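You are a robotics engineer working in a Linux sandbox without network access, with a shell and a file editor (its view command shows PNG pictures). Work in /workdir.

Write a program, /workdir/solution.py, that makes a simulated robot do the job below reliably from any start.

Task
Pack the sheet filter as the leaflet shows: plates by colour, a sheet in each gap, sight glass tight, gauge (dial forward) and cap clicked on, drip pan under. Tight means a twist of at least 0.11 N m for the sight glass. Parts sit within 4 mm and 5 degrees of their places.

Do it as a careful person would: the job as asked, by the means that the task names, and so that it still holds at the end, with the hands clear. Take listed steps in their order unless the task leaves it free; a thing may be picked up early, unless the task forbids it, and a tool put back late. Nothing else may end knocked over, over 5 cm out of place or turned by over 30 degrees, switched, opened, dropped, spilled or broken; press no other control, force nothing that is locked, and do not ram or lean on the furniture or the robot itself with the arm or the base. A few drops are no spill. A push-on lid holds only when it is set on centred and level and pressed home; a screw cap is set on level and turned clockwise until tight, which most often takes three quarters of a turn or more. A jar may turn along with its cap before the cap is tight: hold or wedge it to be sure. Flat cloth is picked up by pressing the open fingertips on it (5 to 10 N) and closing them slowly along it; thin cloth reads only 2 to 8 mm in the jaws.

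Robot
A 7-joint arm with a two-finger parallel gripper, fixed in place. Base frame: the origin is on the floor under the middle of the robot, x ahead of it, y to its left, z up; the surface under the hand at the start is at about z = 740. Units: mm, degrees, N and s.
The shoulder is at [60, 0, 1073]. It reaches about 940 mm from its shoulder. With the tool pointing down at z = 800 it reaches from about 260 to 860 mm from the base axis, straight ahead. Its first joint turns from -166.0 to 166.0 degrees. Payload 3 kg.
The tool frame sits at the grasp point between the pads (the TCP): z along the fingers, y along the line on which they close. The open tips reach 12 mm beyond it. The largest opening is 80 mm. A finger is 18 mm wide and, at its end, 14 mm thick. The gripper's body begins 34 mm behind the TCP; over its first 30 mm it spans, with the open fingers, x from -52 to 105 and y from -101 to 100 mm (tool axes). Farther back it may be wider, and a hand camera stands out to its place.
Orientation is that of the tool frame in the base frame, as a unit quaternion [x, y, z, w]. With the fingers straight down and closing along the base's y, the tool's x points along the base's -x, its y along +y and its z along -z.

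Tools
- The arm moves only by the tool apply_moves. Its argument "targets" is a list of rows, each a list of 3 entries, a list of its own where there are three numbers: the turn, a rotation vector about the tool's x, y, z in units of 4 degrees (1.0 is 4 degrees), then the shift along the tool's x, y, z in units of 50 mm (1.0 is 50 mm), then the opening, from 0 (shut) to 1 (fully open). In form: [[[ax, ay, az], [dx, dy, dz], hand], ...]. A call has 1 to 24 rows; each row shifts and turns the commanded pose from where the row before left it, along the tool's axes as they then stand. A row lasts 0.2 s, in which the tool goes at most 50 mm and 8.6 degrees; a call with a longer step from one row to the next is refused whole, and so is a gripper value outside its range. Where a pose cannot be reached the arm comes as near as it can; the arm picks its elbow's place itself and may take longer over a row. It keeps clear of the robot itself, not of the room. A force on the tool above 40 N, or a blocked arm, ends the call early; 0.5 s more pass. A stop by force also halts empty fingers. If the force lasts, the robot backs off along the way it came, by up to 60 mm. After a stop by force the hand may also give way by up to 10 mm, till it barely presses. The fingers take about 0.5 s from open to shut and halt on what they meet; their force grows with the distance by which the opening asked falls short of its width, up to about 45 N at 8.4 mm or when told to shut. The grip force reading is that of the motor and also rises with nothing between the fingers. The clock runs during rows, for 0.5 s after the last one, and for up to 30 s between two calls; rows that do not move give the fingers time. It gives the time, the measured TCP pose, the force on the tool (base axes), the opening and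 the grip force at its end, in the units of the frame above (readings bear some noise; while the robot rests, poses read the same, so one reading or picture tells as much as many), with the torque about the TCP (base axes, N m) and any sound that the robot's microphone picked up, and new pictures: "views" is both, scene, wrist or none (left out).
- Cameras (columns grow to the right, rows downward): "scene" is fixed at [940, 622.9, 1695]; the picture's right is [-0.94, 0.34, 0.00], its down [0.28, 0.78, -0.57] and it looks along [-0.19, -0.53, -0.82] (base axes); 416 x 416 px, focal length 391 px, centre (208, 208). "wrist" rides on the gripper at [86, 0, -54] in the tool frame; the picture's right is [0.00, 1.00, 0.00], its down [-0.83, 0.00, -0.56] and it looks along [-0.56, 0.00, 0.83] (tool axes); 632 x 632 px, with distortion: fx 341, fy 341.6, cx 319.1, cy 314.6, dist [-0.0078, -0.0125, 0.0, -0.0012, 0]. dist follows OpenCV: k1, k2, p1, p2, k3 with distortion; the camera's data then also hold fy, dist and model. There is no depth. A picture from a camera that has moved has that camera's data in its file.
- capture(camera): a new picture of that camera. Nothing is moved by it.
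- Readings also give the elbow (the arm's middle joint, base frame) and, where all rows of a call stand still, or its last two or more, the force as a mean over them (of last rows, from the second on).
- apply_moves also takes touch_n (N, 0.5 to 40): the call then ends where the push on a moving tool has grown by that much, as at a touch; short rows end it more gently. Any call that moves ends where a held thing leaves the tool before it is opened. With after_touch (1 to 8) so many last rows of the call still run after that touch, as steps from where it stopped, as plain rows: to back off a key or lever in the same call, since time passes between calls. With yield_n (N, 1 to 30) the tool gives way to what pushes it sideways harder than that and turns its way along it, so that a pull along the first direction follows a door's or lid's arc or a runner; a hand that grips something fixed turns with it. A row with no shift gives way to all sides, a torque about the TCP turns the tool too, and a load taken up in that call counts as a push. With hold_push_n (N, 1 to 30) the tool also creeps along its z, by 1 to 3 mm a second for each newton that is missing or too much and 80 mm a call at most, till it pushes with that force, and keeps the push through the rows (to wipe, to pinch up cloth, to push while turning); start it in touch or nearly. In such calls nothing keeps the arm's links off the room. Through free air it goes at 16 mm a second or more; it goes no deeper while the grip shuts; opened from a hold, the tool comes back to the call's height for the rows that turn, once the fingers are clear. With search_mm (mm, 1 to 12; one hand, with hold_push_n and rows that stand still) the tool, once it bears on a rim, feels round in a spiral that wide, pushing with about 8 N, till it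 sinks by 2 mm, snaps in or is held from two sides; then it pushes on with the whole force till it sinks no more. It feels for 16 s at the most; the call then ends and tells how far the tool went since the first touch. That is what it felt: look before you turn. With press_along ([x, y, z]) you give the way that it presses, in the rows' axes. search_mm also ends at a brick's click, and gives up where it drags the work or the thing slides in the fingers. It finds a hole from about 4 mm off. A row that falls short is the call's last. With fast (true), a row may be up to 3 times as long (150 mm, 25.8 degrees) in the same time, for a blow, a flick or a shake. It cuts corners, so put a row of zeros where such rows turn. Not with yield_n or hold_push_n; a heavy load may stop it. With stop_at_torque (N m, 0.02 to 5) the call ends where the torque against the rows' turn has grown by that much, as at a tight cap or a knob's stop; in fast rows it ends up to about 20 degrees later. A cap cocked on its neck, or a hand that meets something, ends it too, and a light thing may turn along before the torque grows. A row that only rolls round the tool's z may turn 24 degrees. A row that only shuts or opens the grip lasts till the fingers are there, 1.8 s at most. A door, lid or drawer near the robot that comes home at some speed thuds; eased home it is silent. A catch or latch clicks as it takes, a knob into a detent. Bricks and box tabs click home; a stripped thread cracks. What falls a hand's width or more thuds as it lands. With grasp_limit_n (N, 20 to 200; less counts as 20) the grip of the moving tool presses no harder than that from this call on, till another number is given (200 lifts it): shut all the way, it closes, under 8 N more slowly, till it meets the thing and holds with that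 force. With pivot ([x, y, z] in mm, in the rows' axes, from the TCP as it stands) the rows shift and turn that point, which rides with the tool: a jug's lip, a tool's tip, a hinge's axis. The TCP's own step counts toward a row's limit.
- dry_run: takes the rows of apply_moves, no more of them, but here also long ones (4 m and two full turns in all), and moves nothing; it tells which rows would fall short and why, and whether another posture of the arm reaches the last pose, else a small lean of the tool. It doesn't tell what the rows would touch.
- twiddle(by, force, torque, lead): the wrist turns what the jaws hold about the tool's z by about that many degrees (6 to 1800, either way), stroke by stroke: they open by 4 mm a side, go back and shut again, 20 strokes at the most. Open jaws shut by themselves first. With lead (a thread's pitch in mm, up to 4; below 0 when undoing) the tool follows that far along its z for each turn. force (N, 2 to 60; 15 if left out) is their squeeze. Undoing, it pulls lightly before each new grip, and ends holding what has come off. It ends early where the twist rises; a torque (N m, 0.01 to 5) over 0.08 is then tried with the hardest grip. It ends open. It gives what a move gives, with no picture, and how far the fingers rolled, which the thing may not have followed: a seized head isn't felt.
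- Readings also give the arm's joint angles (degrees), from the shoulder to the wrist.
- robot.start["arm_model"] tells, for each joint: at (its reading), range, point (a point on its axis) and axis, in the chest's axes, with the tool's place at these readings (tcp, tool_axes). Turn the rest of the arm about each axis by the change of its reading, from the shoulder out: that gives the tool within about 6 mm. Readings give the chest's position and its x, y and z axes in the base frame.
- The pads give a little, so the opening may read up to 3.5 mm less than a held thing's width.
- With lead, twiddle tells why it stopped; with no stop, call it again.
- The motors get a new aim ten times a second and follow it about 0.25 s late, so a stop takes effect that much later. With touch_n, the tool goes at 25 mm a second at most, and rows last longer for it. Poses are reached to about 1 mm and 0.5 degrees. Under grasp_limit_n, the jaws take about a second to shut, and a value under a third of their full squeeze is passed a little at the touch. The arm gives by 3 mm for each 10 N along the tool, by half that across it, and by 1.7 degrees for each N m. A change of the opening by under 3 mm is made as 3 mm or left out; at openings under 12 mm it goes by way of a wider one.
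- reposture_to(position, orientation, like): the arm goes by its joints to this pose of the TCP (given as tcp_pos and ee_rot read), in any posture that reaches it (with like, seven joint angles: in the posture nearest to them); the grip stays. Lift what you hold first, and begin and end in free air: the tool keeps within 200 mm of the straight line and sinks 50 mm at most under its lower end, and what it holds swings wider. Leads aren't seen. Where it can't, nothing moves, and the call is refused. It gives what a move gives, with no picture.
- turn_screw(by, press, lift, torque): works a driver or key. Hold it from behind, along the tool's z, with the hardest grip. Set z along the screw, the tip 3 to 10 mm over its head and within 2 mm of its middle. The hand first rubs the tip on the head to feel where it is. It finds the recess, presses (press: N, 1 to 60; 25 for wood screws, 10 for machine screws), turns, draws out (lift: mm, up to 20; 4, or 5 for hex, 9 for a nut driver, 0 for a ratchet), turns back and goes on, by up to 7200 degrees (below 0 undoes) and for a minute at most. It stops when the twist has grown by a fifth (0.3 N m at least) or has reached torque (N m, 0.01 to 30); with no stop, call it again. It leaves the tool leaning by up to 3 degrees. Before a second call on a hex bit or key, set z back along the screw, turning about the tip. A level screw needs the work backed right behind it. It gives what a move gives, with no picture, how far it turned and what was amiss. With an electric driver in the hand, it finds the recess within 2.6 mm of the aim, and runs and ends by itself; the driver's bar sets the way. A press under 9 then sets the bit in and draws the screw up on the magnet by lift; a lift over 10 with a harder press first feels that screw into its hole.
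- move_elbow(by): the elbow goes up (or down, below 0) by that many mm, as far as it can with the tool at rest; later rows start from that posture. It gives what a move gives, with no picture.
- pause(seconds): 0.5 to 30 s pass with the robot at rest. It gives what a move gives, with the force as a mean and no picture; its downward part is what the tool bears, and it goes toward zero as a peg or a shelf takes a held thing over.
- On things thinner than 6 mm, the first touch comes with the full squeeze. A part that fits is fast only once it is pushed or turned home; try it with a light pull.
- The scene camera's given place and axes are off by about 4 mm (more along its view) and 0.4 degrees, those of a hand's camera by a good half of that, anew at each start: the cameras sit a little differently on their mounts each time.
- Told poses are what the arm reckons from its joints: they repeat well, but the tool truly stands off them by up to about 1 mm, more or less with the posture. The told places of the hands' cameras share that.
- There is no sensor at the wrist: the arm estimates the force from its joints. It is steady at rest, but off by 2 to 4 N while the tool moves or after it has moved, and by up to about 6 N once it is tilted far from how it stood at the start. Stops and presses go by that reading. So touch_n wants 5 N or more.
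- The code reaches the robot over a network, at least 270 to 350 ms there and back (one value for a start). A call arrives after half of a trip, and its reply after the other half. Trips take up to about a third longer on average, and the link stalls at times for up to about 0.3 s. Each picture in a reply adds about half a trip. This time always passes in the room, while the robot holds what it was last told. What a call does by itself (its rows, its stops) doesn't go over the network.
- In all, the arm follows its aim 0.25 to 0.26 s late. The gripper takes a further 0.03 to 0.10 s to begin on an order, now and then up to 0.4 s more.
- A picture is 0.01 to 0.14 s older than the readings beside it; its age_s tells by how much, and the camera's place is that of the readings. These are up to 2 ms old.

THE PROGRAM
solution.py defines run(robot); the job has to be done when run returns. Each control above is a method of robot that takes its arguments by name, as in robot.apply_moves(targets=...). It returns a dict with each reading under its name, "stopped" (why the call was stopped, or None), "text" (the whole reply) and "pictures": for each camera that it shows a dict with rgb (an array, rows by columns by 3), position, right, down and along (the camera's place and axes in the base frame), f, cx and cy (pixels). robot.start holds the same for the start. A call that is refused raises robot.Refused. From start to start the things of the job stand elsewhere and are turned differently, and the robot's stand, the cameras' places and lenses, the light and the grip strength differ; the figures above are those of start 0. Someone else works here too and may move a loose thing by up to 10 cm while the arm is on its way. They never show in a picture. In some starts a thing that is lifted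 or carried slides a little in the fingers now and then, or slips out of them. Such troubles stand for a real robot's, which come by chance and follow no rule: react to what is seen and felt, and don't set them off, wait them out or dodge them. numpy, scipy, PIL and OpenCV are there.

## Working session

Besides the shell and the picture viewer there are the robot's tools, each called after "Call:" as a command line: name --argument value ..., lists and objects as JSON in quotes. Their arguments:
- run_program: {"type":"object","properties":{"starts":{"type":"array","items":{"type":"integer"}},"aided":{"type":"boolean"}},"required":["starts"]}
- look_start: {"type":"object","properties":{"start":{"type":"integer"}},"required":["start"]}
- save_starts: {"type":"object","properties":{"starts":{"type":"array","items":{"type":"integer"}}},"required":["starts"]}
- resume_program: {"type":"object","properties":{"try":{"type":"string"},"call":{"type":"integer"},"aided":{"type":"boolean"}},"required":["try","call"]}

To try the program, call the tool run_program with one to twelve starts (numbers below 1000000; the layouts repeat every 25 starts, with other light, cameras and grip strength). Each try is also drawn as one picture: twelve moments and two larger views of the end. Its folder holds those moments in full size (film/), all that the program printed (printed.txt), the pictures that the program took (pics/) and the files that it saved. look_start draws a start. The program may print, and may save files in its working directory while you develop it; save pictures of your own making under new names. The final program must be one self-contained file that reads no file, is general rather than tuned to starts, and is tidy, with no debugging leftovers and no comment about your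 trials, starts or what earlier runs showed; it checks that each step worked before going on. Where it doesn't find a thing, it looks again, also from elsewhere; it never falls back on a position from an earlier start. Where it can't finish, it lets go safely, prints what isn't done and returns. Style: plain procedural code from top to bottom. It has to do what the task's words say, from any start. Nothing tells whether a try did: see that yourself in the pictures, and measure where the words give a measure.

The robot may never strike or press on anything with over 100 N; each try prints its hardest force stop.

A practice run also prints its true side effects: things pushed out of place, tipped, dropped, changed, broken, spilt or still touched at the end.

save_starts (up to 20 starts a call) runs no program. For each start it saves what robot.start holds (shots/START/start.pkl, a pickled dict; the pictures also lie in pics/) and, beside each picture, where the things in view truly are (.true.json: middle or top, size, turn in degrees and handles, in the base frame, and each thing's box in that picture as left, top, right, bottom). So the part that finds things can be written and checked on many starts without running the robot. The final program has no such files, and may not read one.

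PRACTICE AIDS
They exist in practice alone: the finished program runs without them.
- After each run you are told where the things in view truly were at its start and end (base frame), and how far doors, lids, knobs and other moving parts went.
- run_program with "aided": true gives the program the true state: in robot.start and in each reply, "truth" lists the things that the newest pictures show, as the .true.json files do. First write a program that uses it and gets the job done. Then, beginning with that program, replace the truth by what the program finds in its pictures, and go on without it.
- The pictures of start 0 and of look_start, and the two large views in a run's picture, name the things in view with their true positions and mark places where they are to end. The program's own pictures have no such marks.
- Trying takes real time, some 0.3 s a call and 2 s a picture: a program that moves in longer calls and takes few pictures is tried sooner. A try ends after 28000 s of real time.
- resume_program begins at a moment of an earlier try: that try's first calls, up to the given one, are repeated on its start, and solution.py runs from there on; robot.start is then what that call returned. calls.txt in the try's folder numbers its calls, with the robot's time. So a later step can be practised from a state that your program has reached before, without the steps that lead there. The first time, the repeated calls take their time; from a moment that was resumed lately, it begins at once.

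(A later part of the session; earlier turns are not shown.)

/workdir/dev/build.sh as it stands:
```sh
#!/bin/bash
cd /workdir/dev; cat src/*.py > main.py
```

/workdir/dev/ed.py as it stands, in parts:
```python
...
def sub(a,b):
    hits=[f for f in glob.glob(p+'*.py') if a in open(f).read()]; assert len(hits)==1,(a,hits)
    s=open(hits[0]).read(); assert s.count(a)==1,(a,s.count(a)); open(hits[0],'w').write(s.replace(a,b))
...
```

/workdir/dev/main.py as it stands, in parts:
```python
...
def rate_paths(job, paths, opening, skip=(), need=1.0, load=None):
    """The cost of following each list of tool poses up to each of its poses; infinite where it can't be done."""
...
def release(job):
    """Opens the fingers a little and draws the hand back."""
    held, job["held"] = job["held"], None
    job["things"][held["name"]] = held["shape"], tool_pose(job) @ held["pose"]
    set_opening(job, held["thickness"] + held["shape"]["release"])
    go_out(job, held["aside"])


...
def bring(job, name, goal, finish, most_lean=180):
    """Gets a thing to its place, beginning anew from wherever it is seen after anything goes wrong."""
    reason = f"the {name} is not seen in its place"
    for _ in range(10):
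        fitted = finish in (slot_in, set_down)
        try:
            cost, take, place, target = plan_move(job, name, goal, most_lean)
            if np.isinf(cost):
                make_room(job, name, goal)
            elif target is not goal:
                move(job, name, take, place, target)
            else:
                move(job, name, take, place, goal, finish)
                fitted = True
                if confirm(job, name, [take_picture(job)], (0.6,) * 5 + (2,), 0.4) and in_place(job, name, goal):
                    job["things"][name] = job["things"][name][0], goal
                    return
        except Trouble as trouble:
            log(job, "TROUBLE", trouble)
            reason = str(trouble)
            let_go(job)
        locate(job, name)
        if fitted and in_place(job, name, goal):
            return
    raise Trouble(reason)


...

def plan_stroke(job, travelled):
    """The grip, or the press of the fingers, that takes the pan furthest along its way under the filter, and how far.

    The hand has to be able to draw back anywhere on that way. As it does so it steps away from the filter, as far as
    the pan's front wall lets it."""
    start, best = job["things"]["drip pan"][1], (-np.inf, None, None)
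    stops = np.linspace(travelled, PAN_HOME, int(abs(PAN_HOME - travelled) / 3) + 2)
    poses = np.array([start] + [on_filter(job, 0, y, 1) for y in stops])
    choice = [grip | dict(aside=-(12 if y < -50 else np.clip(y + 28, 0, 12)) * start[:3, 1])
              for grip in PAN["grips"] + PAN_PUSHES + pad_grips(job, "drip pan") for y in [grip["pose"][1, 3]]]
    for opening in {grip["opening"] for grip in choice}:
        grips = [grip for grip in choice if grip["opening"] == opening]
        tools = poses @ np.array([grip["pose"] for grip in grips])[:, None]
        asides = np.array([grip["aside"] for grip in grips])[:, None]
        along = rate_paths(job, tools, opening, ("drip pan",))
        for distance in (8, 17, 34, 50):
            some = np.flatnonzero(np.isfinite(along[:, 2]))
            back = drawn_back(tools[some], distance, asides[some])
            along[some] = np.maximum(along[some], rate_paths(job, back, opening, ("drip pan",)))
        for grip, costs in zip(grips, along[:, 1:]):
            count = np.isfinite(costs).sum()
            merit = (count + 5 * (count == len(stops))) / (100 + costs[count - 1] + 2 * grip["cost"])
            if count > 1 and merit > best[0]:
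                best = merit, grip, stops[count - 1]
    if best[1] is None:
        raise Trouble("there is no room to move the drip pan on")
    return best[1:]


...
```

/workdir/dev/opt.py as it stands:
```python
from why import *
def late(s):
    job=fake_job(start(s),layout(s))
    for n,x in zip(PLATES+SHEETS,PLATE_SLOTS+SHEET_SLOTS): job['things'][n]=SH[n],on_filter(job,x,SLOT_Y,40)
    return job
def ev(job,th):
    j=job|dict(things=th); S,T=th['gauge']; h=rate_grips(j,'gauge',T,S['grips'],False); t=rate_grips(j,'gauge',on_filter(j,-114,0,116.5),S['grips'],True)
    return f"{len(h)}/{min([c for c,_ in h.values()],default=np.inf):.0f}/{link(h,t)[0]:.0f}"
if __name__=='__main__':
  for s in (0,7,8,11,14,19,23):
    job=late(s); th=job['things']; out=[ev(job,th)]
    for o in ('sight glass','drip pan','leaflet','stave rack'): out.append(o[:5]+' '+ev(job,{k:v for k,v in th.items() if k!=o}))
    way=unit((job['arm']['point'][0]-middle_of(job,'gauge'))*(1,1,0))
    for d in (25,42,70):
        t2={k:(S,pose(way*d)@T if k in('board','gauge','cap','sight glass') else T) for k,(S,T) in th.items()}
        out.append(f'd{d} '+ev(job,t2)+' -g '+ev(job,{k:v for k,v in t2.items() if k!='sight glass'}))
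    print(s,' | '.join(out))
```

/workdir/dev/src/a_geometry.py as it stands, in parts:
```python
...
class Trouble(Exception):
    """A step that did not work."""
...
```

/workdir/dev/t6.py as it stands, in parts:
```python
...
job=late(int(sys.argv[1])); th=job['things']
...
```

```bash
cd /workdir/dev; cat src/c_arm.py src/d_motion.py src/z_dev.py
```

```text
# ---------------------------------------------------------------- the arm's model

def make_arm(start):
    """Joint axes of the arm, and spheres that cover its links, in the posture of the start."""
    told, chest = start["arm_model"], pose(start["chest position"], np.array(start["chest axes"]).T)
    point, axis = carry(chest, told["point"]), unit(np.array(told["axis"]) @ chest[:3, :3].T)
    spheres = [(2, point[2] - d * axis[2], 75) for d in (20, 100, 180)]
    spheres += [(3, point[3] + s * axis[3], 68) for s in (-45, 45)]
    spheres += [(4, point[4] - d * axis[4] + s * axis[5], r)
                for d, s, r in ((340, 0, 68), (275, 0, 67), (205, 12, 66), (145, 48, 57), (95, 72, 50), (45, 84, 49),
                                (0, 85, 52), (0, 40, 53), (0, -10, 53))]
    link, centre, radius = map(np.array, zip(*spheres))
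    return dict(at=np.array(told["at"]), limits=np.array(told["range"]), point=point, axis=axis,
                cross=np.cross(axis[:, None], -np.eye(3)), link=link, centre=centre, radius=radius,
                tool=chest @ pose(told["tcp"], Rotation.from_matrix(np.array(told["tool_axes"]).T).as_matrix()))


def hand_spheres(opening):
    """Rows of x, y, z and radius that cover the hand, in the tool frame."""
    rows = [(0, y, -53, 20) for y in np.linspace(-83, 83, 11)]
    rows += [(0, y, -80, 31) for y in np.linspace(-70, 70, 5)]
    rows += [(x, y, z, 16) for x in (-12, 12) for y in (-88, 88) for z in (-70, -98)]
    rows += [(0, 0, z, 47) for z in (-135, -165, -195, -225)] + [(0, -68, -128, 28), (0, 88, -108, 14)]
    rows += [(-45, y, z, 8) for y in (-10, 10) for z in (-48, -60, -72)]
    rows += [(92, y, -62, 17) for y in (-4, 4)] + [(65, 0, -74, 10), (45, 0, -82, 10)]
    for side in (-1, 1):
        rows += [(x, side * (opening / 2 + y), z, 2) for x in (-7, 7) for y in (2, 7, 12) for z in (10, 2, -7)]
        rows += [(x, side * (opening / 2 + y), z, 6) for x in (-5, 5) for y, z in ((15, -16), (20, -27))]
    return np.array(rows, float)


def link_poses(arm, joints):
    """How each link has moved since the start, for postures of shape (n, 7)."""
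    angle = np.radians(joints - arm["at"])[..., None, None]
    axes = np.eye(3) + np.sin(angle) * arm["cross"] + (1 - np.cos(angle)) * (arm["cross"] @ arm["cross"])
    links = np.zeros(joints.shape + (4, 4))
    links[..., :3, :3], links[..., 3, 3] = axes, 1
    links[..., :3, 3] = arm["point"] - (axes @ arm["point"][..., None])[..., 0]
    for i in range(1, 7):
        links[:, i] = links[:, i - 1] @ links[:, i]
    return links


def tool_poses(arm, joints):
    return link_poses(arm, joints)[:, 6] @ arm["tool"]


def plain_postures(arm, targets):
    """Rough elbow-up postures for tool poses, from which to begin solving."""
    wrist = targets[:, :3, 3] - 200 * targets[:, :3, 2] - arm["point"][0]
    bearing = np.degrees(np.arctan2(wrist[:, 1], wrist[:, 0]))
    x, z = targets[:, :3, 0], targets[:, :3, 2]
    level = x - (z - Z) * (x[:, 2:] / (z[:, 2:] - 1.001))
    roll = bearing + 180 - np.degrees(np.arctan2(level[:, 1], level[:, 0]))
    middle = arm["limits"][6].mean()
    joints = np.tile([0.0, 15, 0, 100, 0, 65, 0], (len(targets), 1))
    joints[:, 0], joints[:, 6] = bearing, (roll - middle + 180) % 360 - 180 + middle
    return joints


def solve_joints(arm, targets, joints, rounds):
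    """Postures for tool poses, with the elbow kept upright, and whether each pose is reached."""
    low, high = arm["limits"].T + [[7], [-7]]
    low[3] = 40
    for k in range(rounds + 1):
        links = link_poses(arm, joints)
        tool = links[:, 6] @ arm["tool"]
        shift = targets[:, :3, 3] - tool[:, :3, 3]
        twist = np.cross(tool[:, :3, :3], targets[:, :3, :3], axis=1).sum(2) / 2
        if k == rounds:
            aligned = np.abs(tool - targets)[:, :3, :3].max((1, 2)) < 0.01
            return joints, aligned & (np.linalg.norm(shift, axis=1) < 1)
        axis = (links[..., :3, :3] @ arm["axis"][..., None])[..., 0]
        point = (links[..., :3, :3] @ arm["point"][..., None])[..., 0] + links[..., :3, 3]
        rates = np.concatenate([np.cross(axis, tool[:, None, :3, 3] - point) / 300, axis], 2)
        pull = np.zeros_like(joints)
        pull[:, 2] = -np.radians(joints[:, 2]) * (0.5 if k < rounds - 8 else 0)
        missing = np.hstack([shift / 300, twist])[..., None] - rates.mT @ pull[..., None]
        step = pull + (rates @ np.linalg.solve(rates.mT @ rates + 3e-4 * np.eye(6), missing))[..., 0]
        step *= np.minimum(1, 0.4 / (np.abs(step).max(1, keepdims=True) + 1e-9))
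        joints = np.clip(joints + np.degrees(step), low, high)


def distance_to(things, points):
    """For each point, a lower bound of its distance from the things (exact enough up to 120 mm)."""
    nearest = np.full(len(points), 120.0)
    for shape, T in things:
        local = carry(inverse(T), points)
        near = np.flatnonzero(np.linalg.norm(local - shape["middle"], axis=1) < shape["radius"] + 120)
        local = local[near]
        for (_, corners), faces in zip(shape["solids"], shape["faces"]):
            outside = np.maximum(np.maximum(corners.min(0) - local, local - corners.max(0)), 0)
            rough = np.linalg.norm(outside, axis=1)
            close = np.flatnonzero(rough < nearest[near])
            exact = (local[close] @ faces[:, :3].T + faces[:, 3]).max(1)
            nearest[near[close]] = np.minimum(nearest[near[close]],
                                              np.where(rough[close] > 0, np.maximum(rough[close], exact), exact))
    return nearest


def clearance(job, joints, opening, skip=(), load=None):
    """Room round the arm in each posture. The links need more of it where the wrist is nearly straight, since the
    arm may then turn them as it likes."""
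    arm, hand = job["arm"], hand_spheres(opening)
    hand[:, 3] += np.where(hand[:, 3] > 6, 2, 0)
    if load is not None:
        hand = np.vstack([hand, np.c_[load, np.zeros(len(load))]])
    links = link_poses(arm, joints)
    tool, own = links[:, 6] @ arm["tool"], links[:, arm["link"]]
    centres = np.concatenate([(own[..., :3, :3] @ arm["centre"][..., None])[..., 0] + own[..., :3, 3],
                              hand[:, :3] @ tool[:, :3, :3].mT + tool[:, None, :3, 3]], 1)
    things = [thing for name, thing in job["things"].items() if name not in skip]
    room = np.minimum(distance_to(things, centres.reshape(-1, 3)).reshape(centres.shape[:2]),
                      centres[..., 2] - job["floor"])
    doubt = 2 * np.maximum(0, 14 - np.abs(joints[:, 5:6]))
    return (room - np.c_[arm["radius"] + doubt, np.tile(hand[:, 3], (len(joints), 1))]).min(1)


def rate_paths(job, paths, opening, skip=(), need=1.0, load=None):
    """The cost of following each list of tool poses up to each of its poses; infinite where it can't be done."""
    arm, paths = job["arm"], np.asarray(paths)
    cost, alive, joints = np.full(paths.shape[:2], np.inf), np.arange(len(paths)), plain_postures(arm, paths[:, 0])
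    for k in range(paths.shape[1]):
        joints, reached = solve_joints(arm, paths[alive, k], joints, 14 if k else 30)
        alive, joints = alive[reached], joints[reached]
        room = clearance(job, joints, opening, skip, load) - need
        alive, joints, room = alive[room > 0], joints[room > 0], room[room > 0]
        to_limit = np.minimum(joints - arm["limits"][:, 0], arm["limits"][:, 1] - joints).min(1)
        strain = (np.maximum(0, 25 - to_limit) * 2 + np.maximum(0, 60 - joints[:, 3]) * 1.5
                  + np.maximum(0, 20 - np.abs(joints[:, 5])) * 3 + np.abs(joints[:, 4]) * 0.1)
        cost[alive, k] = strain + 40 / (1 + room / 3)
    return np.maximum.accumulate(cost, 1)

# ---------------------------------------------------------------- moving

def tool_pose(job):
    return pose(job["reply"]["tcp_pos"], Rotation.from_quat(job["reply"]["ee_rot"]).as_matrix())


def width(job):
    return job["reply"]["grip_width"]


def send(job, rows, **options):
    job["reply"] = job["robot"].apply_moves(targets=rows, **options)
    job["clicked"] |= "snap" in str(job["reply"].get("heard"))
    if job["reply"]["stopped"]:
        job["aim"] = tool_pose(job)
        if any(word in job["reply"]["stopped"] for word in ("blocked", "limit")):
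            raise Trouble(f"the arm ran into something ({job['reply']['stopped']})")
    return job["reply"]["stopped"]


def rest_rows(job, count):
    return [[[0, 0, 0], [0, 0, 0], job["hand"]]] * count


def line_rows(job, start, goal, step, swing=8.0):
    """Rows along the straight line between two tool poses."""
    distance, angle = apart(start, goal)
    count = int(max(distance / step, angle / swing)) + 1
    stops = [between(start, goal, k / count) for k in range(count + 1)]
    moves = [inverse(a) @ b for a, b in zip(stops, stops[1:])]
    return [[(rotation_vector(m[:3, :3]) / 4).tolist(), (m[:3, 3] / 50).tolist(), job["hand"]] for m in moves]


def slide(job, goal, step=30.0, **options):
    """Moves the tool along a straight line. Gives the reason if it was stopped."""
    rows, job["aim"] = line_rows(job, job["aim"], goal, step), goal
    for k in range(0, len(rows), 24):
        stopped = send(job, rows[k:k + 24], **options)
        if stopped:
            return stopped
    return None


def set_opening(job, opening, **options):
    job["hand"] = float(np.clip(opening / 80, 0, 1))
    send(job, rest_rows(job, 2), **options)


def has_hold(job, thickness):
    return max(0.8, thickness - 4.5) < width(job) < thickness + 3


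def feel_to(job, goal, force=8):
    """Moves straight to a pose unless something is in the way. Gives the distance that is left.

    The force reading drifts, so a touch counts only if it comes again at the same place."""
    start, last = job["aim"], np.inf
    for _ in range(8):
        if not slide(job, goal, 10, touch_n=force):
            return 0.0
        left = apart(tool_pose(job), goal)[0]
        if left < 2.5 or abs(left - last) < 2 or job["held"] and not has_hold(job, job["held"]["thickness"]):
            break
        last = left
        slide(job, between(goal, start, min(1, (left + 4) / apart(start, goal)[0])))
    return left


def back_off(job):
    """Moves the empty hand a short way, to where it has the most room."""
    here, ways = tool_pose(job), unit(np.mgrid[-1:2, -1:2, -1:2].reshape(3, -1).T)
    poses = np.array([pose(distance * way) @ here for way in ways for distance in (8, 16, 24, 32)])
    joints, reached = solve_joints(job["arm"], poses, np.tile(job["reply"]["joint angles"], (len(poses), 1)), 14)
    room = np.where(reached, clearance(job, joints, width(job)), -np.inf).reshape(-1, 4)
    merit = np.minimum(room, 20).mean(1) + room.min(1).clip(None, 0) - ways @ here[:3, 2]
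    job["aim"] = here
    feel_to(job, poses[4 * merit.argmax() + 3], 15)


def carried_points(job):
    """Points on the held thing, in the tool frame."""
    if not job["held"]:
        return None
    shape = job["held"]["shape"]
    return carry(job["held"]["pose"], np.vstack([shape["corners"][::1 + len(shape["corners"]) // 40], shape["at"][:50]]))


def spare_room(job, route):
    """By how much each place of a route is wider than wanted; less is wanted near the route's ends."""
    joints = np.vstack([np.linspace(a, b, int(np.abs(b - a).max() / 1.5) + 3) for a, b in zip(route, route[1:])])
    room = clearance(job, joints, width(job), load=carried_points(job))
    gone = np.r_[0, np.linalg.norm(np.diff(tool_poses(job["arm"], joints)[:, :3, 3], axis=0), axis=1).cumsum()]
    return room - np.minimum(22, np.minimum(room[0] + 0.2 * gone, room[-1] + 0.2 * (gone[-1] - gone)))


def plan_route(job, goal):
    """Postures by way of which the arm gets to a posture: straight, swung up from the shoulder, or by a detour."""
    start, up, dice = np.array(job["reply"]["joint angles"]), -np.eye(7)[1], np.random.default_rng(0)
    routes = [[start, goal]]
    for lift in (5, 10, 17, 26, 38):
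        routes += [[start, (start + goal) / 2 + lift * up, goal], [start, goal + lift * up, goal],
                   [start, start + lift * up, goal], [start, start + lift * up, goal + lift * up, goal]]
    detour = start + np.outer((0, 0.02, 0.1, 0.9, 0.98, 1), goal - start) + np.outer((0, 1, 8, 8, 1, 0), up)
    low, high = job["arm"]["limits"].T
    least, spare = np.inf, None
    for attempt in range(600):
        route = np.array(routes[attempt] if attempt < len(routes) else detour)
        if attempt >= len(routes):
            route[dice.integers(1, 5)] += dice.uniform(0.2, 1.5) * dice.normal(size=7) * (5, 4, 0, 7, 3, 6, 6)
        if not ((low < route) & (route < high)).all():
            continue
        room = spare_room(job, route)
        if room.min() > -3:
            return list(route[1:])
        if attempt >= len(routes) and np.square(np.minimum(room, 0)).sum() < least:
            detour, least, spare = route, np.square(np.minimum(room, 0)).sum(), room.min()
    if spare is None or spare < -9:
        raise Trouble("there is no free way for the arm")
    return list(detour[1:])


def swing_to(job, joints, goal=None, splits=3):
    """One move by the joints; made in halves if the robot refuses it whole."""
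    goal = tool_poses(job["arm"], joints[None])[0] if goal is None else goal
    try:
        job["reply"] = job["robot"].reposture_to(position=goal[:3, 3].tolist(), like=joints.tolist(),
                                                 orientation=Rotation.from_matrix(goal[:3, :3]).as_quat().tolist())
    except job["robot"].Refused as refusal:
        if splits == 0:
            raise Trouble(f"the arm can't get there ({refusal})")
        swing_to(job, (joints + job["reply"]["joint angles"]) / 2, splits=splits - 1)
        return swing_to(job, joints, goal, splits - 1)
    job["aim"] = tool_pose(job) if job["reply"]["stopped"] else goal
    if job["reply"]["stopped"]:
        raise Trouble(f"the arm was stopped on its way ({job['reply']['stopped']})")


def travel(job, goal):
    """Brings the tool to a pose, clear of all that is known to be on the table."""
    joints, reached = solve_joints(job["arm"], goal[None], plain_postures(job["arm"], goal[None]), 30)
    if not reached[0]:
        raise Trouble("a pose is out of reach")
    route = plan_route(job, joints[0])
    for stop in route:
        swing_to(job, stop, goal if stop is route[-1] else None)


def note(job, name, rating, T):  # DEV
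    if T is not None:
        F = job["things"]["filter"][1] if "filter" in job["things"] and name != "filter" else np.eye(4)
        L = inverse(F) @ T
        log(job, f"{name} {rating:.2f} {L[:3, 3].round(1)} yaw {yaw_of(L):.1f} tilt {angle_between(L[:3, 2], Z):.1f}")
    else:
        log(job, name + " none")


def log(job, *text):
    print(*text, file=job["robot"].txt, flush=True)


def keep(job, tag, view, name, *poses):
    import pickle
    with open("kept.pkl", "ab") as f:
        pickle.dump((tag, job["robot"].n, name, poses, {k: v[1] for k, v in job["things"].items()}), f)
```

```bash
cd /workdir/dev; cat src/e_pictures.py src/f_fitting.py src/g_search.py src/h_survey.py; cat t6.py; cat final.py
```

```text
# ---------------------------------------------------------------- pictures

def make_view(picture, correction=np.eye(4)):
    axes = np.array([picture["right"], picture["down"], picture["along"]], float).T
    told = pose(picture["position"], Rotation.from_matrix(axes).as_matrix())
    image = cv2.GaussianBlur(picture["rgb"].astype(np.float32), (0, 0), 0.7)
    image *= 190 / np.percentile(image.max(2), 85)
    return dict(told=told, eye=told @ correction, image=image, size=len(image), blind=[],
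                focal=np.array([picture["f"], picture.get("fy", picture["f"])]),
                centre=np.array([picture["cx"], picture["cy"]]) - 0.5, distortion=picture.get("dist", [0] * 5))


def finger_shape(opening):
    solids = [box(-22, 22, -104, 104, -110, -32)]
    for s in (-1, 1):
        inner = s * opening / 2
        solids += [box(-10.5, 10.5, inner - s, inner + s * 15.5, -11, 13.5),
                   np.vstack([box(-10.5, 10.5, inner + s * 5, inner + s * 17, -9, -8),
                              box(-13, 13, inner + s * 12, inner + s * 28, -26, -25)]),
                   box(-13, 13, inner + s * 6, inner + s * 28, -40, -23)]
    return make_shape([(None, corners) for corners in solids], 100)


def take_picture(job):
    reply = job["robot"].capture(camera="wrist")
    view = make_view(reply["pictures"]["wrist"], job["correction"])
    view["tool"] = view["told"] @ inverse(job["mount"])
    view["blind"] = [(finger_shape(width(job)), view["tool"])]
    return view


def project(view, points):
    points, eye = np.asarray(points), view["eye"]
    x, y, depth = eye[:3, :3].T @ (points.reshape(-1, 3) - eye[:3, 3]).T
    x, y = np.clip(np.array([x, y]) / np.maximum(depth, 1), -1.6, 1.6)
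    k1, k2, p1, p2, k3 = view["distortion"]
    r = x * x + y * y
    scale = 1 + r * (k1 + r * (k2 + r * k3)) + 2 * (p1 * y + p2 * x)
    pixels = np.array([x * scale + p2 * r, y * scale + p1 * r]).T * view["focal"] + view["centre"]
    return pixels.reshape(points.shape[:-1] + (2,))


def look_at(job, target, distances, bearing=0, pitch=65, name=None):
    """Takes a picture of a point from the best pose near the wanted distance, bearing and pitch.

    The bearing is that of the camera's gaze, counted from the direction in which the arm reaches. Given the name
    of a thing, poses from which other things hide it are avoided."""
    target = np.asarray(target, float)
    outward = np.degrees(np.arctan2(*(target - job["arm"]["point"][0])[1::-1]))
    poses, penalty = [], []
    for rank, distance in enumerate(distances):
        for aside in (0, -20, 20, -45, 45, -75, 75):
            for steeper in (0, -12, 12, -24, -36):
                gaze = turn(Z, outward + bearing + aside) @ turn(Y, pitch + steeper)
                axes = gaze @ np.array([Y, Z, X]).T @ turn(X, -9)
                poses.append([pose(target - distance * gaze[:, 0], axes) @ inverse(job["mount"])])
                penalty.append(12 * rank + 0.4 * abs(aside) + 0.7 * abs(steeper))
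    cost = rate_paths(job, poses, width(job), need=20)[:, 0] + penalty
    if np.isinf(cost.min()):
        raise Trouble("there is no pose to look from")
    for k in np.flatnonzero(np.isfinite(cost)) if name else ():
        shape, T = job["things"][name]
        marks, eye = carry(T, shape["at"][:60]), (poses[k][0] @ job["mount"])[:3, 3]
        seen = ~np.any([hidden(other, place, marks, eye) for other, place in others_than(job, name)], 0)
        cost[k] -= 40 * np.log(seen.mean() + 0.02)
    travel(job, poses[cost.argmin()][0])
    return take_picture(job)



# ---------------------------------------------------------------- fitting models to pictures

def sample(image, pixels):
    spots = pixels.reshape(len(pixels), -1, 2).astype(np.float32)
    values = [cv2.remap(image, spots[k:k + 30000], None, cv2.INTER_LINEAR, borderMode=cv2.BORDER_REPLICATE)
              for k in range(0, len(spots), 30000)]
    return np.concatenate(values).reshape(pixels.shape[:-1] + image.shape[2:])


def hidden(shape, T, points, eye):
    """Which points the thing hides from the eye."""
    points, eye = carry(inverse(T), points), carry(inverse(T), eye)
    covered = np.zeros(len(points), bool)
    sight = unit(points - eye)
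    near = np.flatnonzero(np.linalg.norm(np.cross(shape["middle"] - eye, sight), axis=1) < shape["radius"])
    for faces in shape["faces"] if len(near) else ():
        here = points[near] @ faces[:, :3].T + faces[:, 3] + 0.3
        there = faces[:, :3] @ eye + faces[:, 3] + 0.3
        share = here / (here - there + 1e-12)
        enters = np.where(here > there, share, 0).max(1)
        leaves = np.where(here < there, share, 1).min(1)
        covered[near] |= np.maximum(enters, 0) < np.minimum(leaves, 1)
    return covered


def in_sight(view, points, things):
    pixels = project(view, points)
    seen = ((pixels > 5) & (pixels < view["size"] - 6)).all(1) & (carry(inverse(view["eye"]), points)[:, 2] > 15)
    for shape, T in [*view["blind"], *things]:
        seen[seen] = ~hidden(shape, T, points[seen], view["eye"][:3, 3])
    return seen


def outline(view, shape, T, others):
    """Points and directions of the thing's edges that the picture should show."""
    sight = unit(carry(inverse(T), view["eye"][:3, 3]) - shape["at"])
    f1, f2 = (sight * shape["n1"]).sum(1), (sight * shape["n2"]).sum(1)
    sharp = (shape["n1"] * shape["n2"]).sum(1) < 0.9
    picked = np.flatnonzero((f1 * f2 < 0) | (sharp & (np.minimum(f1, f2) > 0.12)))
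    picked = picked[in_sight(view, carry(T, shape["at"][picked]), [(shape, T), *others])]
    return carry(T, shape["at"][picked]), shape["along"][picked] @ T[:3, :3].T


def find_edges(view, points, along, reach):
    """For each point: the way to the nearest edge in pixels, its weight, and pixels gained per mm of shift."""
    pixels = project(view, points)
    tangent = unit(project(view, points + along) - pixels)
    normal = tangent[:, ::-1] * (1, -1)
    steps = np.arange(-reach - 1.5, reach + 1.51, 0.5)
    line = pixels[:, None] + steps[:, None] * normal[:, None]
    profile = sum(sample(view["image"], line + s * tangent[:, None]) for s in (-1.5, 0, 1.5)) / 3
    slope = np.linalg.norm(profile[:, 2:] - profile[:, :-2], axis=2)
    left, middle, right, steps = slope[:, :-2], slope[:, 1:-1], slope[:, 2:], steps[2:-2]
    merit = np.where((middle >= left) & (middle > right), np.sqrt(middle) * np.exp(-(steps / reach) ** 2), 0)
    best = np.arange(len(pixels)), merit.argmax(1)
    a, b, c = left[best], middle[best], right[best]
    offset = steps[best[1]] + 0.25 * np.clip((a - c) / np.minimum(a - 2 * b + c, -1e-6), -2, 2)
    weight = np.where(merit[best] > 0, np.clip((b - 2.5) / 10, 0, 1), 0)
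    gain = np.stack([((project(view, points + 0.1 * e) - pixels) * normal).sum(1) * 10 for e in np.eye(3)], 1)
    return offset, weight, gain


def refine(views, shape, T, others, play, reaches=(6, 4, 3, 2, 2), axes=np.eye(3), camera_play=(0,) * 6):
    """Fits a pose to the pictures. Gives it, and the share of its edges that were found in place.

    play tells how far the thing may shift along and turn about the given axes, camera_play the same
    for the camera on its mount."""
    scale = np.r_[play, camera_play] * np.tile(np.repeat([1, np.pi / 180], 3), 2)
    total, share = np.zeros(12), 0.0
    for reach in reaches:
        middle, rows = carry(T, shape["middle"]), []
        for view in views:
            points, along = outline(view, shape, T, others)
            if len(points):
                offset, weight, gain = find_edges(view, points, along, reach)
                eye = view["eye"]
                rows.append(np.c_[gain @ axes, np.cross(points - middle, gain) @ axes, -gain @ eye[:3, :3],
                                  -np.cross(points - eye[:3, 3], gain) @ eye[:3, :3], offset, weight])
        if sum(map(len, rows)) < 12:
            return T, 0.0
        rows = np.vstack(rows)
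        rates, offset, weight, step = rows[:, :12] * scale, rows[:, 12], rows[:, 13], np.zeros(12)
        for _ in range(5):
            trust = weight / (1 + ((offset - rates @ step) / (0.3 * reach)) ** 2)
            step = np.linalg.solve(rates.T * trust @ rates + 4 * np.eye(12), rates.T * trust @ offset - 4 * total)
        share = (weight * (np.abs(offset - rates @ step) < 1.2)).mean()
        total, step = total + step, step * scale
        swing = Rotation.from_rotvec(axes @ step[3:6]).as_matrix()
        T = pose(middle + axes @ step[:3], swing) @ pose(-middle) @ T
        for view in views:
            view["eye"] = view["eye"] @ pose(step[6:9], Rotation.from_rotvec(step[9:]).as_matrix())
    return T, share


# ---------------------------------------------------------------- searching pictures

def ramp(values, low, high):
    return np.clip((values - low) / (high - low), 0, 1)


def colour_maps(image):
    """How much each pixel looks like each colour. Hues and brightness are counted from those of the table's wood."""
    r, g, b = np.moveaxis(np.log(image + 3), 2, 0)
    wood = (np.abs(g - r + 0.35) < 0.25) & (np.abs(b - g + 0.35) < 0.27) & (r > 4.1)
    wood[len(image) * 2 // 3:] = False
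    green, blue, light = [tone - (np.median(tone[wood]) if wood.mean() > 0.05 else usual)
                          for tone, usual in ((g - r, -0.28), (b - g, -0.33), (g, 4.9))]
    maps = dict(green=ramp(green, 0.26, 0.38) * ramp(blue, 0.42, 0.3),
                red=ramp(green, -0.03, -0.18) * ramp(blue - green, 0.25, 0.4),
                blue=ramp(blue, 0.36, 0.48) * ramp(green, 0.25, 0.4),
                grey=ramp(green + blue, 0.1, 0.28) * ramp(green, 0.45, 0.33) * ramp(light, -1.2, -0.7)
                * ramp(blue, -0.06, 0.04),
                yellow=ramp(green - blue, 0.15, 0.35) * ramp(light, -0.1, 0.2),
                brass=ramp(green - blue, 0.12, 0.35),
                pale=ramp(green, -0.02, 0.07) * ramp(green - blue, 0.0, 0.1) * ramp(light, -0.4, -0.1),
                brown=ramp(green, 0.0, -0.15) * ramp(light, -0.2, -0.6))
    maps["wood"] = 1 - np.maximum.reduce([maps[c] for c in ("green", "blue", "grey", "pale")])
    maps["white"] = maps["grey"] * ramp(light, -0.45, -0.1)
    maps["black"] = (ramp(light - 0.45 * maps["grey"], -0.55, -0.9)
                     * (1 - np.maximum.reduce([maps[c] for c in ("green", "red", "blue")])))
    return np.array([maps[colour] for colour in COLOURS], np.float32)


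def edge_maps(image):
    """For twelve directions, how clearly an edge runs that way at or near each pixel."""
    dy, dx = np.gradient(image, axis=(0, 1))
    c, s = (dx * dx - dy * dy).sum(2), (2 * dx * dy).sum(2)
    square = np.hypot(c, s) + 1e-6
    strength = ramp(np.sqrt(square), 2.5, 9)
    agreement = [-(c * np.cos(t) + s * np.sin(t)) / square for t in np.arange(12) * np.pi / 6]
    return np.array([cv2.blur(cv2.dilate(np.float32(strength * ramp(a, 0.6, 0.93)), np.ones((3, 3))), (3, 3))
                     for a in agreement])


def prepare(view, things):
    """Adds to a view what a search needs: its maps, and which pixels show neither the hand nor a known thing."""
    if "colours" not in view:
        view.update(colours=colour_maps(view["image"]), edges=edge_maps(view["image"]))
    free = view["free"] = np.zeros((view["size"],) * 2, np.uint8)
    free[1:-1, 1:-1] = 1
    for shape, T in [*view["blind"], *things]:
        for _, corners in shape["solids"]:
            pixels = project(view, carry(T, np.vstack(corners[:, None] + corners) / 2))
            cv2.fillConvexPoly(free, cv2.convexHull(pixels.astype(np.int32)), 0)


def read_maps(view, maps, layer, pixels, counted):
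    """The mean of the maps' values at the counted pixels that are free, and the share of them that is free."""
    column, row = np.moveaxis(np.clip(pixels + 0.5, 0, view["size"] - 1).astype(int), -1, 0)
    free = counted & (view["free"][row, column] > 0)
    return (view[maps][layer, row, column] * free).sum(1) / (free.sum(1) + 0.1), free.sum(1) / (counted.sum(1) + 0.1)


def agreed(values, weights):
    """A mean over views that is high only if none of them speaks against it, and enough of them show the thing."""
    total = np.sum(weights, 0)
    mean = np.exp((np.log(np.add(values, 0.1)) * weights).sum(0) / (total + 1e-6)) - 0.1
    return mean * ramp(total / min(len(weights), 2), 0.1, 0.7)


def rate_poses(views, shape, axes, places, rough=False):
    """How well colours and edges in the pictures agree with the thing, turned by axes, at each of the places."""
    values, weights = [], []
    picked = np.linspace(0, len(shape["spots"]) - 1, 40 if rough else 150).astype(int)
    spots, normals = shape["spots"][picked] @ axes.T, shape["normals"][picked] @ axes.T
    colours = shape["colours"][picked]
    beside = colours == COLOURS.index("wood")
    at, along, n1, n2 = [shape[key][:700] @ axes.T for key in ("at", "along", "n1", "n2")]
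    for view in views:
        sight = unit(view["eye"][:3, 3] - places - axes @ shape["middle"])
        pixels, facing = project(view, places[:, None] + spots), sight @ normals.T > 0.15
        value, weight = read_maps(view, "colours", colours, pixels, facing & ~beside)
        if beside.any():
            bare, share = read_maps(view, "colours", colours, pixels, facing & beside)
            value *= 1 - (1 - bare) * ramp(share, 0, 0.3)
        if not rough:
            f1, f2 = sight @ n1.T, sight @ n2.T
            shown = (f1 * f2 < 0) | (((n1 * n2).sum(1) < 0.9) & (np.minimum(f1, f2) > 0.12))
            some = np.flatnonzero(shown.mean(0) > 0.15)[:90]
            pixels = project(view, places[:, None] + at[some])
            run = project(view, places[:, None] + at[some] + along[some]) - pixels
            layer = np.round(np.arctan2(run[..., 1], run[..., 0]) * 12 / np.pi).astype(int) % 12
            value *= 0.3 + 0.7 * read_maps(view, "edges", layer, pixels, shown[:, some])[0]
        values.append(value)
        weights.append(weight)
    return agreed(values, weights)


def colour_share(views, shape, T, others):
    """How much of the thing's surface in sight has the right colour."""
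    points, normals, values, weights = carry(T, shape["spots"]), shape["normals"] @ T[:3, :3].T, [], []
    own = shape["colours"] != COLOURS.index("wood")
    for view in views:
        if "colours" not in view:
            prepare(view, [])
        facing = (unit(view["eye"][:3, 3] - points) * normals).sum(1) > 0.15
        facing &= ~hidden(shape, T, points, view["eye"][:3, 3])
        seen = facing & in_sight(view, points, others)
        column, row = np.round(project(view, points[seen])).astype(int).T
        values.append(view["colours"][shape["colours"][seen], row, column].sum() / (seen.sum() + 0.1))
        weights.append((seen & own).sum() / ((facing & own).sum() + 0.1))
    return agreed(values, weights)


def propose(views, shape, centre, reach, others, count):
    """The likeliest poses of a thing that lies in one of its rests, turned any way, within reach of a point."""
    for view in views:
        prepare(view, [(other, T) for other, T in others if "holder" not in other])
    step = np.clip(shape["radius"] / 14, 5, 14)
    grid = np.mgrid[-reach:reach:step, -reach:reach:step, :1].reshape(3, -1).T
    grid = grid[np.linalg.norm(grid, axis=1) < reach] + (centre[0], centre[1], TABLE)
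    probes = np.mgrid[-1:2, -1:2, :1].reshape(3, -1).T * shape["radius"] * 0.3
    found = []
    for rest, span in shape["rests"]:
        middle = carry(rest, shape["middle"])
        pixels = [project(view, grid[:, None] + middle[2] * Z + probes) for view in views]
        tint = agreed(*zip(*[read_maps(view, "colours", shape["colours"][0], at, np.ones(at.shape[:2], bool))
                             for view, at in zip(views, pixels)]))
        likely = grid[np.argsort(-tint)[:min(2500, (tint > 0.05).sum())]]
        for yaw in np.arange(0, span, np.degrees(1.5 * step / shape["radius"])) if len(likely) else ():
            T = flat(0, 0, 0, yaw) @ pose(-middle * (1, 1, 0)) @ rest
            places = likely[np.argsort(-rate_poses(views, shape, T[:3, :3], likely + T[:3, 3], rough=True))[:120]]
            rating = rate_poses(views, shape, T[:3, :3], places + T[:3, 3])
            found += [(rating[k], pose(places[k]) @ T) for k in np.argsort(-rating)[:count]]
    kept = []
    for rating, T in sorted(found, key=lambda pair: -pair[0]):
        marks = carry(T, shape["at"][:12])
        if len(kept) < count and all(np.linalg.norm(marks - other, axis=1).max() > 2.5 * step for _, other in kept):
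            kept.append((T, marks))
    return [T for T, _ in kept]


def fit(views, shape, T, others, play=None):
    """Refines a pose. Gives how well the thing then fits the pictures, and the pose."""
    reaches = (10, 7, 4, 3, 2) if shape["radius"] > 120 else (7, 5, 3, 2, 2)
    T, share = refine(views, shape, T, others, play or shape["play"], reaches)
    return share * colour_share(views, shape, T, others), T


def search(views, shape, centre, reach, others, count=10):
    """How well the thing fits the pictures at the best of its likely poses, and that pose."""
    found = [fit(views, shape, T, others) for T in propose(views, shape, centre, reach, others, count)]
    step = np.clip(shape["radius"] / 16, 2.5, 9)
    for hops in ([s * shape["pitch"] * X for s in (-1, 1) if "pitch" in shape], step * np.array(ways_round(60))):
        rating, T = max(found, key=lambda pair: pair[0], default=(0.0, None))
        found += [fit(views, shape, pose(flat(0, 0, 0, yaw_of(T))[:3, :3] @ hop) @ T, others)
                  for hop in hops if rating > 0.1]
    return max(found, key=lambda pair: pair[0], default=(0.0, None))


# ---------------------------------------------------------------- finding the things

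def others_than(job, *names):
    return [thing for name, thing in job["things"].items() if name not in names]


def middle_of(job, name):
    shape, T = job["things"][name]
    return carry(T, shape["middle"])


def on_filter(job, x, y, z, yaw=0):
    return job["things"]["filter"][1] @ flat(x, y, z, yaw)


def facing_front(job, T):
    """Of the two poses that a thing which looks the same from both ends may have, the one that faces as the filter."""
    return T @ flat(0, 0, 0, 180 * (angle_between(T[:3, 0], on_filter(job, 0, 0, 0)[:3, 0]) > 90))


def look_round(job, target, distances, bearings, pitch=65, name=None):
    return [look_at(job, target, distances, bearing, pitch, name) for bearing in bearings]


def calibrate(job, views, T, reaches):
    """Fits the filter's pose together with the hand camera's seat on its mount."""
    T, _ = refine(views, FILTER, T, others_than(job, "filter"), FILTER["play"], reaches,
                  camera_play=(3, 3, 5, 0.4, 0.4, 0.4))
    job["correction"] = inverse(views[0]["told"]) @ views[0]["eye"]
    job["things"]["filter"] = FILTER, T


def find_filter(job):
    """Sweeps the table from high up, then looks at the filter from three sides. Gives all the pictures.

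    Which end is which shows in the gauge's socket and the sight glass's stud."""
    views, foot = [], job["arm"]["point"][0] * (1, 1, 0) + TABLE * Z
    for bearings in ((30, 0, -30), (-60, 60), (90, -90), (45, 15, -15, -45)):
        views += [look_at(job, foot + 600 * turn(Z, bearing)[:, 0], (500, 560), pitch=68) for bearing in bearings]
        rating, T = search(views, FILTER, foot + 400 * X, 750, [])
        if rating < 0.12:
            continue
        views += look_round(job, carry(T, 80 * Z), (330, 380, 430), (0, -75, 75))
        calibrate(job, views, search(views[-3:], FILTER, T[:3, 3], 60, [])[1], (12, 8, 6, 4, 3, 2, 2))
        ways = [fit(views[-3:], FILTER, on_filter(job, 0, 0, 0, yaw), []) for yaw in (0, 180)]
        ports = [refine(views[-3:], PORTS, T, [(FILTER, T)], (0.3, 0.3, 0.3, 0, 0, 0.1), (3, 2))[1] for _, T in ways]
        rating, T = ways[np.argmax(ports)]
        note(job, f"filter", rating, T)
        log(job, f"ports {ports[0]:.2f} {ports[1]:.2f}")
        if rating > 0.25 and abs(ports[0] - ports[1]) > 0.1:
            calibrate(job, views, T, (4, 3, 2, 2))
            return views
    raise Trouble("the filter is not to be seen")


def find(job, name, shape, views, centre, reach):
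    """Searches the pictures for a thing. If it isn't in them, looks again from elsewhere and searches more widely."""
    others, close = others_than(job, name), (230, 280, 350, 430, 480)
    rating, T = search(views, shape, centre, reach, others)
    for attempt in range(3):
        note(job, name, rating, T)
        if rating > 0.33:
            break
        if attempt == 0:
            fresh = look_round(job, centre if rating < 0.15 else carry(T, shape["middle"]), close, (-60, 0, 60), 75)
        else:
            reach += 150
            fresh = [view for way in ways_round(120) for view in look_round(
                job, centre + 0.4 * reach * turn(Z, 60 * attempt) @ way, close[2:], (-30, 30))]
        rating, T = max([(rating, T), search(fresh, shape, centre, reach, others, 16)], key=lambda pair: pair[0])
    if rating < 0.25:
        raise Trouble(f"the {name} is not to be seen")
    job["things"][name] = shape, T


def find_row(job, row, names, views, centre):
    """Finds a holder with its flat things."""
    find(job, names[0], row, views, centre, 450)
    T = job["things"][names[0]][1]
    for name, (shape, place) in zip(names, row["parts"]):
        job["homes"][name] = facing_front(job, T @ place)
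        job["things"][name] = shape, job["homes"][name]


def survey(job):
    """Finds the filter, what stands round it and the parts. The hand stays high until the tall things are known."""
    views = find_filter(job)
    inlet_side, outlet_side = on_filter(job, -250, 0, 40)[:3, 3], on_filter(job, 320, 0, 0)[:3, 3]
    views += look_round(job, inlet_side, (430, 480), (0,)) + look_round(job, outlet_side, (450, 500), (0, -50, 50))
    with suppress(Trouble):
        find(job, "leaflet", LEAFLET, views[-7:], middle_of(job, "filter"), 550)
    find_row(job, PLATE_ROW, ["plate holder"] + PLATES, views[-7:], inlet_side)
    find_row(job, SHEET_ROW, ["sheet holder"] + SHEETS, views[-7:], inlet_side)
    find(job, "drip pan", PAN, views[-7:], outlet_side, 450)
    with suppress(Trouble):
        find(job, "stave rack", RACK, views[-3:], outlet_side, 380)
    job["floor"] = TABLE + 100

    views = views[-7:] + [look_at(job, on_filter(job, x, 0, 110)[:3, 3], (200, 240, 290), bearing, pitch)
                          for x, bearing, pitch in ((60, 60, 45), (0, 0, 80), (-60, -60, 45))]
    calibrate(job, views, on_filter(job, 0, 0, 0), (4, 3, 2, 2))
    note(job, "filter", *fit(views, FILTER, on_filter(job, 0, 0, 0), others_than(job, "filter")))
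    views = views[4:7] + look_round(job, outlet_side, (280, 330, 380), (-60, 0, 60), 70)
    for name, shape in (("gauge", GAUGE), ("sight glass", GLASS), ("board", BOARD)):
        find(job, name, shape, views, outlet_side, 230)
    job["things"]["board"] = BOARD, facing_front(job, job["things"]["board"][1])
    rating, T = search(views, CAP, outlet_side, 230, others_than(job))
    note(job, "cap", rating, T)
    if rating > 0.2:
        job["things"]["cap"] = CAP, T
    job["floor"] = TABLE
from opt import *
import time
job=late(int(sys.argv[1])); th=job['things']
for n,S in (('gauge',GAUGE),('sight glass',GLASS),('cap',CAP)): th[n]=S,on_filter(job,*PLACES[n])
y=PAN_ENTRY; show(job,['sheet holder','leaflet'])
while y<PAN_HOME-1:
    th['drip pan']=PAN,on_filter(job,0,y,0); t=time.time(); g,e=plan_stroke(job,y); t=time.time()-t
    tools=np.array([drawn_back(on_filter(job,0,e+3,1.5)@g['pose'],d,g['aside']) for d in (0,17,34,50)]); q,ok=solve_joints(job['arm'],tools,plain_postures(job['arm'],tools),30)
    per={n:clearance(job|dict(things={n:t},floor=0),q,g['opening']) for n,t in th.items() if n!='drip pan'}; n=min(per,key=lambda n:per[n].min())
    print(round(y),round(e),g['opening'],g['pose'][:3,3].round(),g['pose'][:3,1].round(1),g['lean'],ok.all(),n,per[n].round(),q[0].round(),'%.0fs'%t); y=e
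"""builds the self-contained program"""
import glob,re,sys
src=''.join(open(f).read() for f in sorted(glob.glob('/workdir/dev/src/*.py')) if 'z_dev' not in f)
lines=[l for l in src.split('\n') if not re.match(r'\s*(note|log|keep)\(job',l)]
out=re.sub(r'\n{4,}','\n\n\n','\n'.join(lines)).rstrip('\n')+'\n'
out=re.sub(r'\n+(# -{20})',r'\n\n\n\1',out)
out=out.replace(' as trouble:  # DEVAS',':')
compile(out,'solution.py','exec')
for i,l in enumerate(out.split('\n'),1):
    if len(l)>120: print('long',i,len(l),l.strip()[:60])
open(sys.argv[1] if len(sys.argv)>1 else '/workdir/dev/final_out.py','w').write(out); print(len(out.split('\n')),'lines')
```

```bash
cd /workdir/dev; cat > /tmp/e1.py <<'EOF'
from ed import *
sub('def plan_stroke(job, travelled):','def plan_stroke(job, travelled, need=1.0):')
sub('along = rate_paths(job, tools, opening, ("drip pan",))','along = rate_paths(job, tools, opening, ("drip pan",), need)')
sub('rate_paths(job, back, opening, ("drip pan",)))','rate_paths(job, back, opening, ("drip pan",), need))')
sub('''    if best[1] is None:
        raise Trouble("there is no room to move the drip pan on")
    return best[1:]''','''    if best[1] is None and need < -1:
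        raise Trouble("there is no room to move the drip pan on")
    return best[1:] if best[1] else plan_stroke(job, travelled, need - 1.5)''')
sub('''            reason = str(trouble)
            if job["held"]:
                release(job)''','''            reason, slack = str(trouble), 3
            if job["held"]:
                release(job)''')
EOF
PYTHONPATH=. python3 /tmp/e1.py; ./build.sh; cat ed.py; (timeout 500 python3 t6.py 22 2>&1 | tail -15); cat /workdir/solution.py; cat wrap.py
```

```text
p='/workdir/dev/src/'
import glob
def sub(a,b):
    hits=[f for f in glob.glob(p+'*.py') if a in open(f).read()]; assert len(hits)==1,(a,hits)
    s=open(hits[0]).read(); assert s.count(a)==1,(a,s.count(a)); open(hits[0],'w').write(s.replace(a,b))
def func(name,new):
    """replace a whole top-level function"""
    import re
    for f in glob.glob(p+'*.py'):
        s=open(f).read(); m=re.search(r'^def '+name+r'\(.*?(?=\n\n\n|\n\n# ---|\Z)',s,re.S|re.M)
        if m: open(f,'w').write(s[:m.start()]+new.strip('\n')+('\n' if m.end()==len(s) else '')+s[m.end():]); return
    raise KeyError(name)
robot [-42. 645.] sheet holder [-285.  -40.   17.] y-10 z[0. 0. 1.] leaflet [228. 229. 133.] y-1 z[0. 0. 1.]
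-178 -166 6.0 [-25.  42.  15.] [-1.  0.  0.] 0 True first blue plate [-1. 10.  1.  1.] [ -44.   66.    0.   61.   -0.   53. -179.] 6s
-166 -154 6.0 [-25.  28.  15.] [-1.  0.  0.] 0 True first blue plate [ 1. 11.  3.  3.] [ -44.   66.    0.   60.   -0.   54. -179.] 6s
-154 -145 6.0 [-25.  21.  15.] [-1.  0.  0.] 0 True first blue plate [-1. 10.  1.  1.] [ -44.   66.    0.   61.   -0.   53. -179.] 6s
-145 -130 6.0 [-25.  -7.  16.] [-1.  0.  0.] 4 True second red plate [ 1. 20. 19. 19.] [ -44.   66.   -0.   61.   -0.   49. -179.] 6s
-130 -122 22 [-50. -26.  17.] [-1. -0. -0.] 4 True gauge [-0. 11. 23. 36.] [ -46.   69.    0.   55.    0.   51. -181.] 5s
-122 -107 6.0 [-25. -21.  15.] [-1.  0.  0.] 0 True first red plate [ 2.  9. -1. -1.] [ -44.   67.    0.   59.   -0.   54. -179.] 5s
-107 -80 6.0 [-12. -80.  42.] [-1.  -0.3  0. ] 15 True filter [ 0.  9. 11. 11.] [ -43.   63.    0.   67.    6.   36. -197.] 5s
-80 -53 6.0 [-12. -86.  41.] [-1.  0.  0.] 8 True filter [-0.  9.  9.  8.] [ -43.   61.   -0.   68.   -0.   43. -177.] 5s
-53 -41 6.0 [-12. -92.  41.] [-1.  0.  0.] 4 True filter [-1.  9.  9. 10.] [ -43.   62.   -0.   65.   -0.   49. -178.] 5s
-41 -38 6.0 [-12. -92.  40.] [-1.  0.  0.] 0 True filter [ 1. 13. 13. 14.] [ -43.   65.    0.   59.   -0.   56. -178.] 4s
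-38 -26 30 [-22. -99.  18.] [-1. -0. -0.] 0.0 True filter [0. 8. 8. 8.] [ -44.   66.    0.   61.   -0.   54. -178.] 4s
-26 -23 0 [   0. -100.   18.] [-1. -0. -0.] 3.0 True filter [-1.  9. 10. 11.] [ -42.   68.    0.   55.    0.   59. -177.] 3s
-23 -20 0 [   0. -100.   18.] [-1. -0. -0.] 3.0 True filter [-3.  7.  7.  8.] [ -42.   67.    0.   57.    0.   59. -177.] 6s
import sys; sys.path.insert(0,'/workdir/dev')
from wrap import *
def run(robot): go(robot,seed=False)
"""dev wrapper: cached surveys, resuming"""
import sys,os,glob,pickle,time; sys.path.insert(0,'/workdir/dev')
import main
from rec import Rec,read
real=main.survey; real_fit=main.fit_part
def go(robot,seed=True,resume=None,first=None,extra=None):
    t=time.time(); rec=Rec(robot)
    def survey(job):
        s=os.getcwd().split('start')[-1].split('_')[0]; f=f'/workdir/dev/surveys/{s}.pkl'
        if resume:
            import ov,kv
            path='/workdir/runs/'+resume[0]; th=[k for k in kv.kept(path) if k[1]<=resume[1]][-1][4]
            job['correction']=pickle.load(open(path+'/survey.pkl','rb'))[1]; job['things']={k:(ov.SH[k],T) for k,T in th.items()}; job['floor']=740
            job['reply']=[r for n,k,r in read(path) if not isinstance(r,str) and 'joint angles' in r and r['t']<=robot.start['t']][-1]
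            job['aim']=main.tool_pose(job); job['hand']=main.width(job)/80
        elif seed and os.path.exists(f):
            import ov
            th,job['correction']=pickle.load(open(f,'rb')); job['things']={k:(ov.SH[k],T) for k,T in th.items()}; job['floor']=740
        else: real(job)
        for g in ([] if resume else [f])+['survey.pkl']: pickle.dump(({k:v[1] for k,v in job['things'].items()},job['correction']),open(g,'wb'))
        for n in main.PLATES+main.SHEETS: job['homes'].setdefault(n,job['things'][n][1])
        if extra: extra(job)
    state=dict(on=first is None)
    def fit_part(job,name):
        state['on']|=name==first
        if state['on']: real_fit(job,name)
    if resume:
        rec.start=read('/workdir/runs/'+resume[0])[0][2]; rec.f=open('log.pkl','wb'); pickle.dump(('start',{},rec.start),rec.f)
    main.survey=survey; main.fit_part=fit_part
    main.run(rec); print(round(time.time()-t))
```

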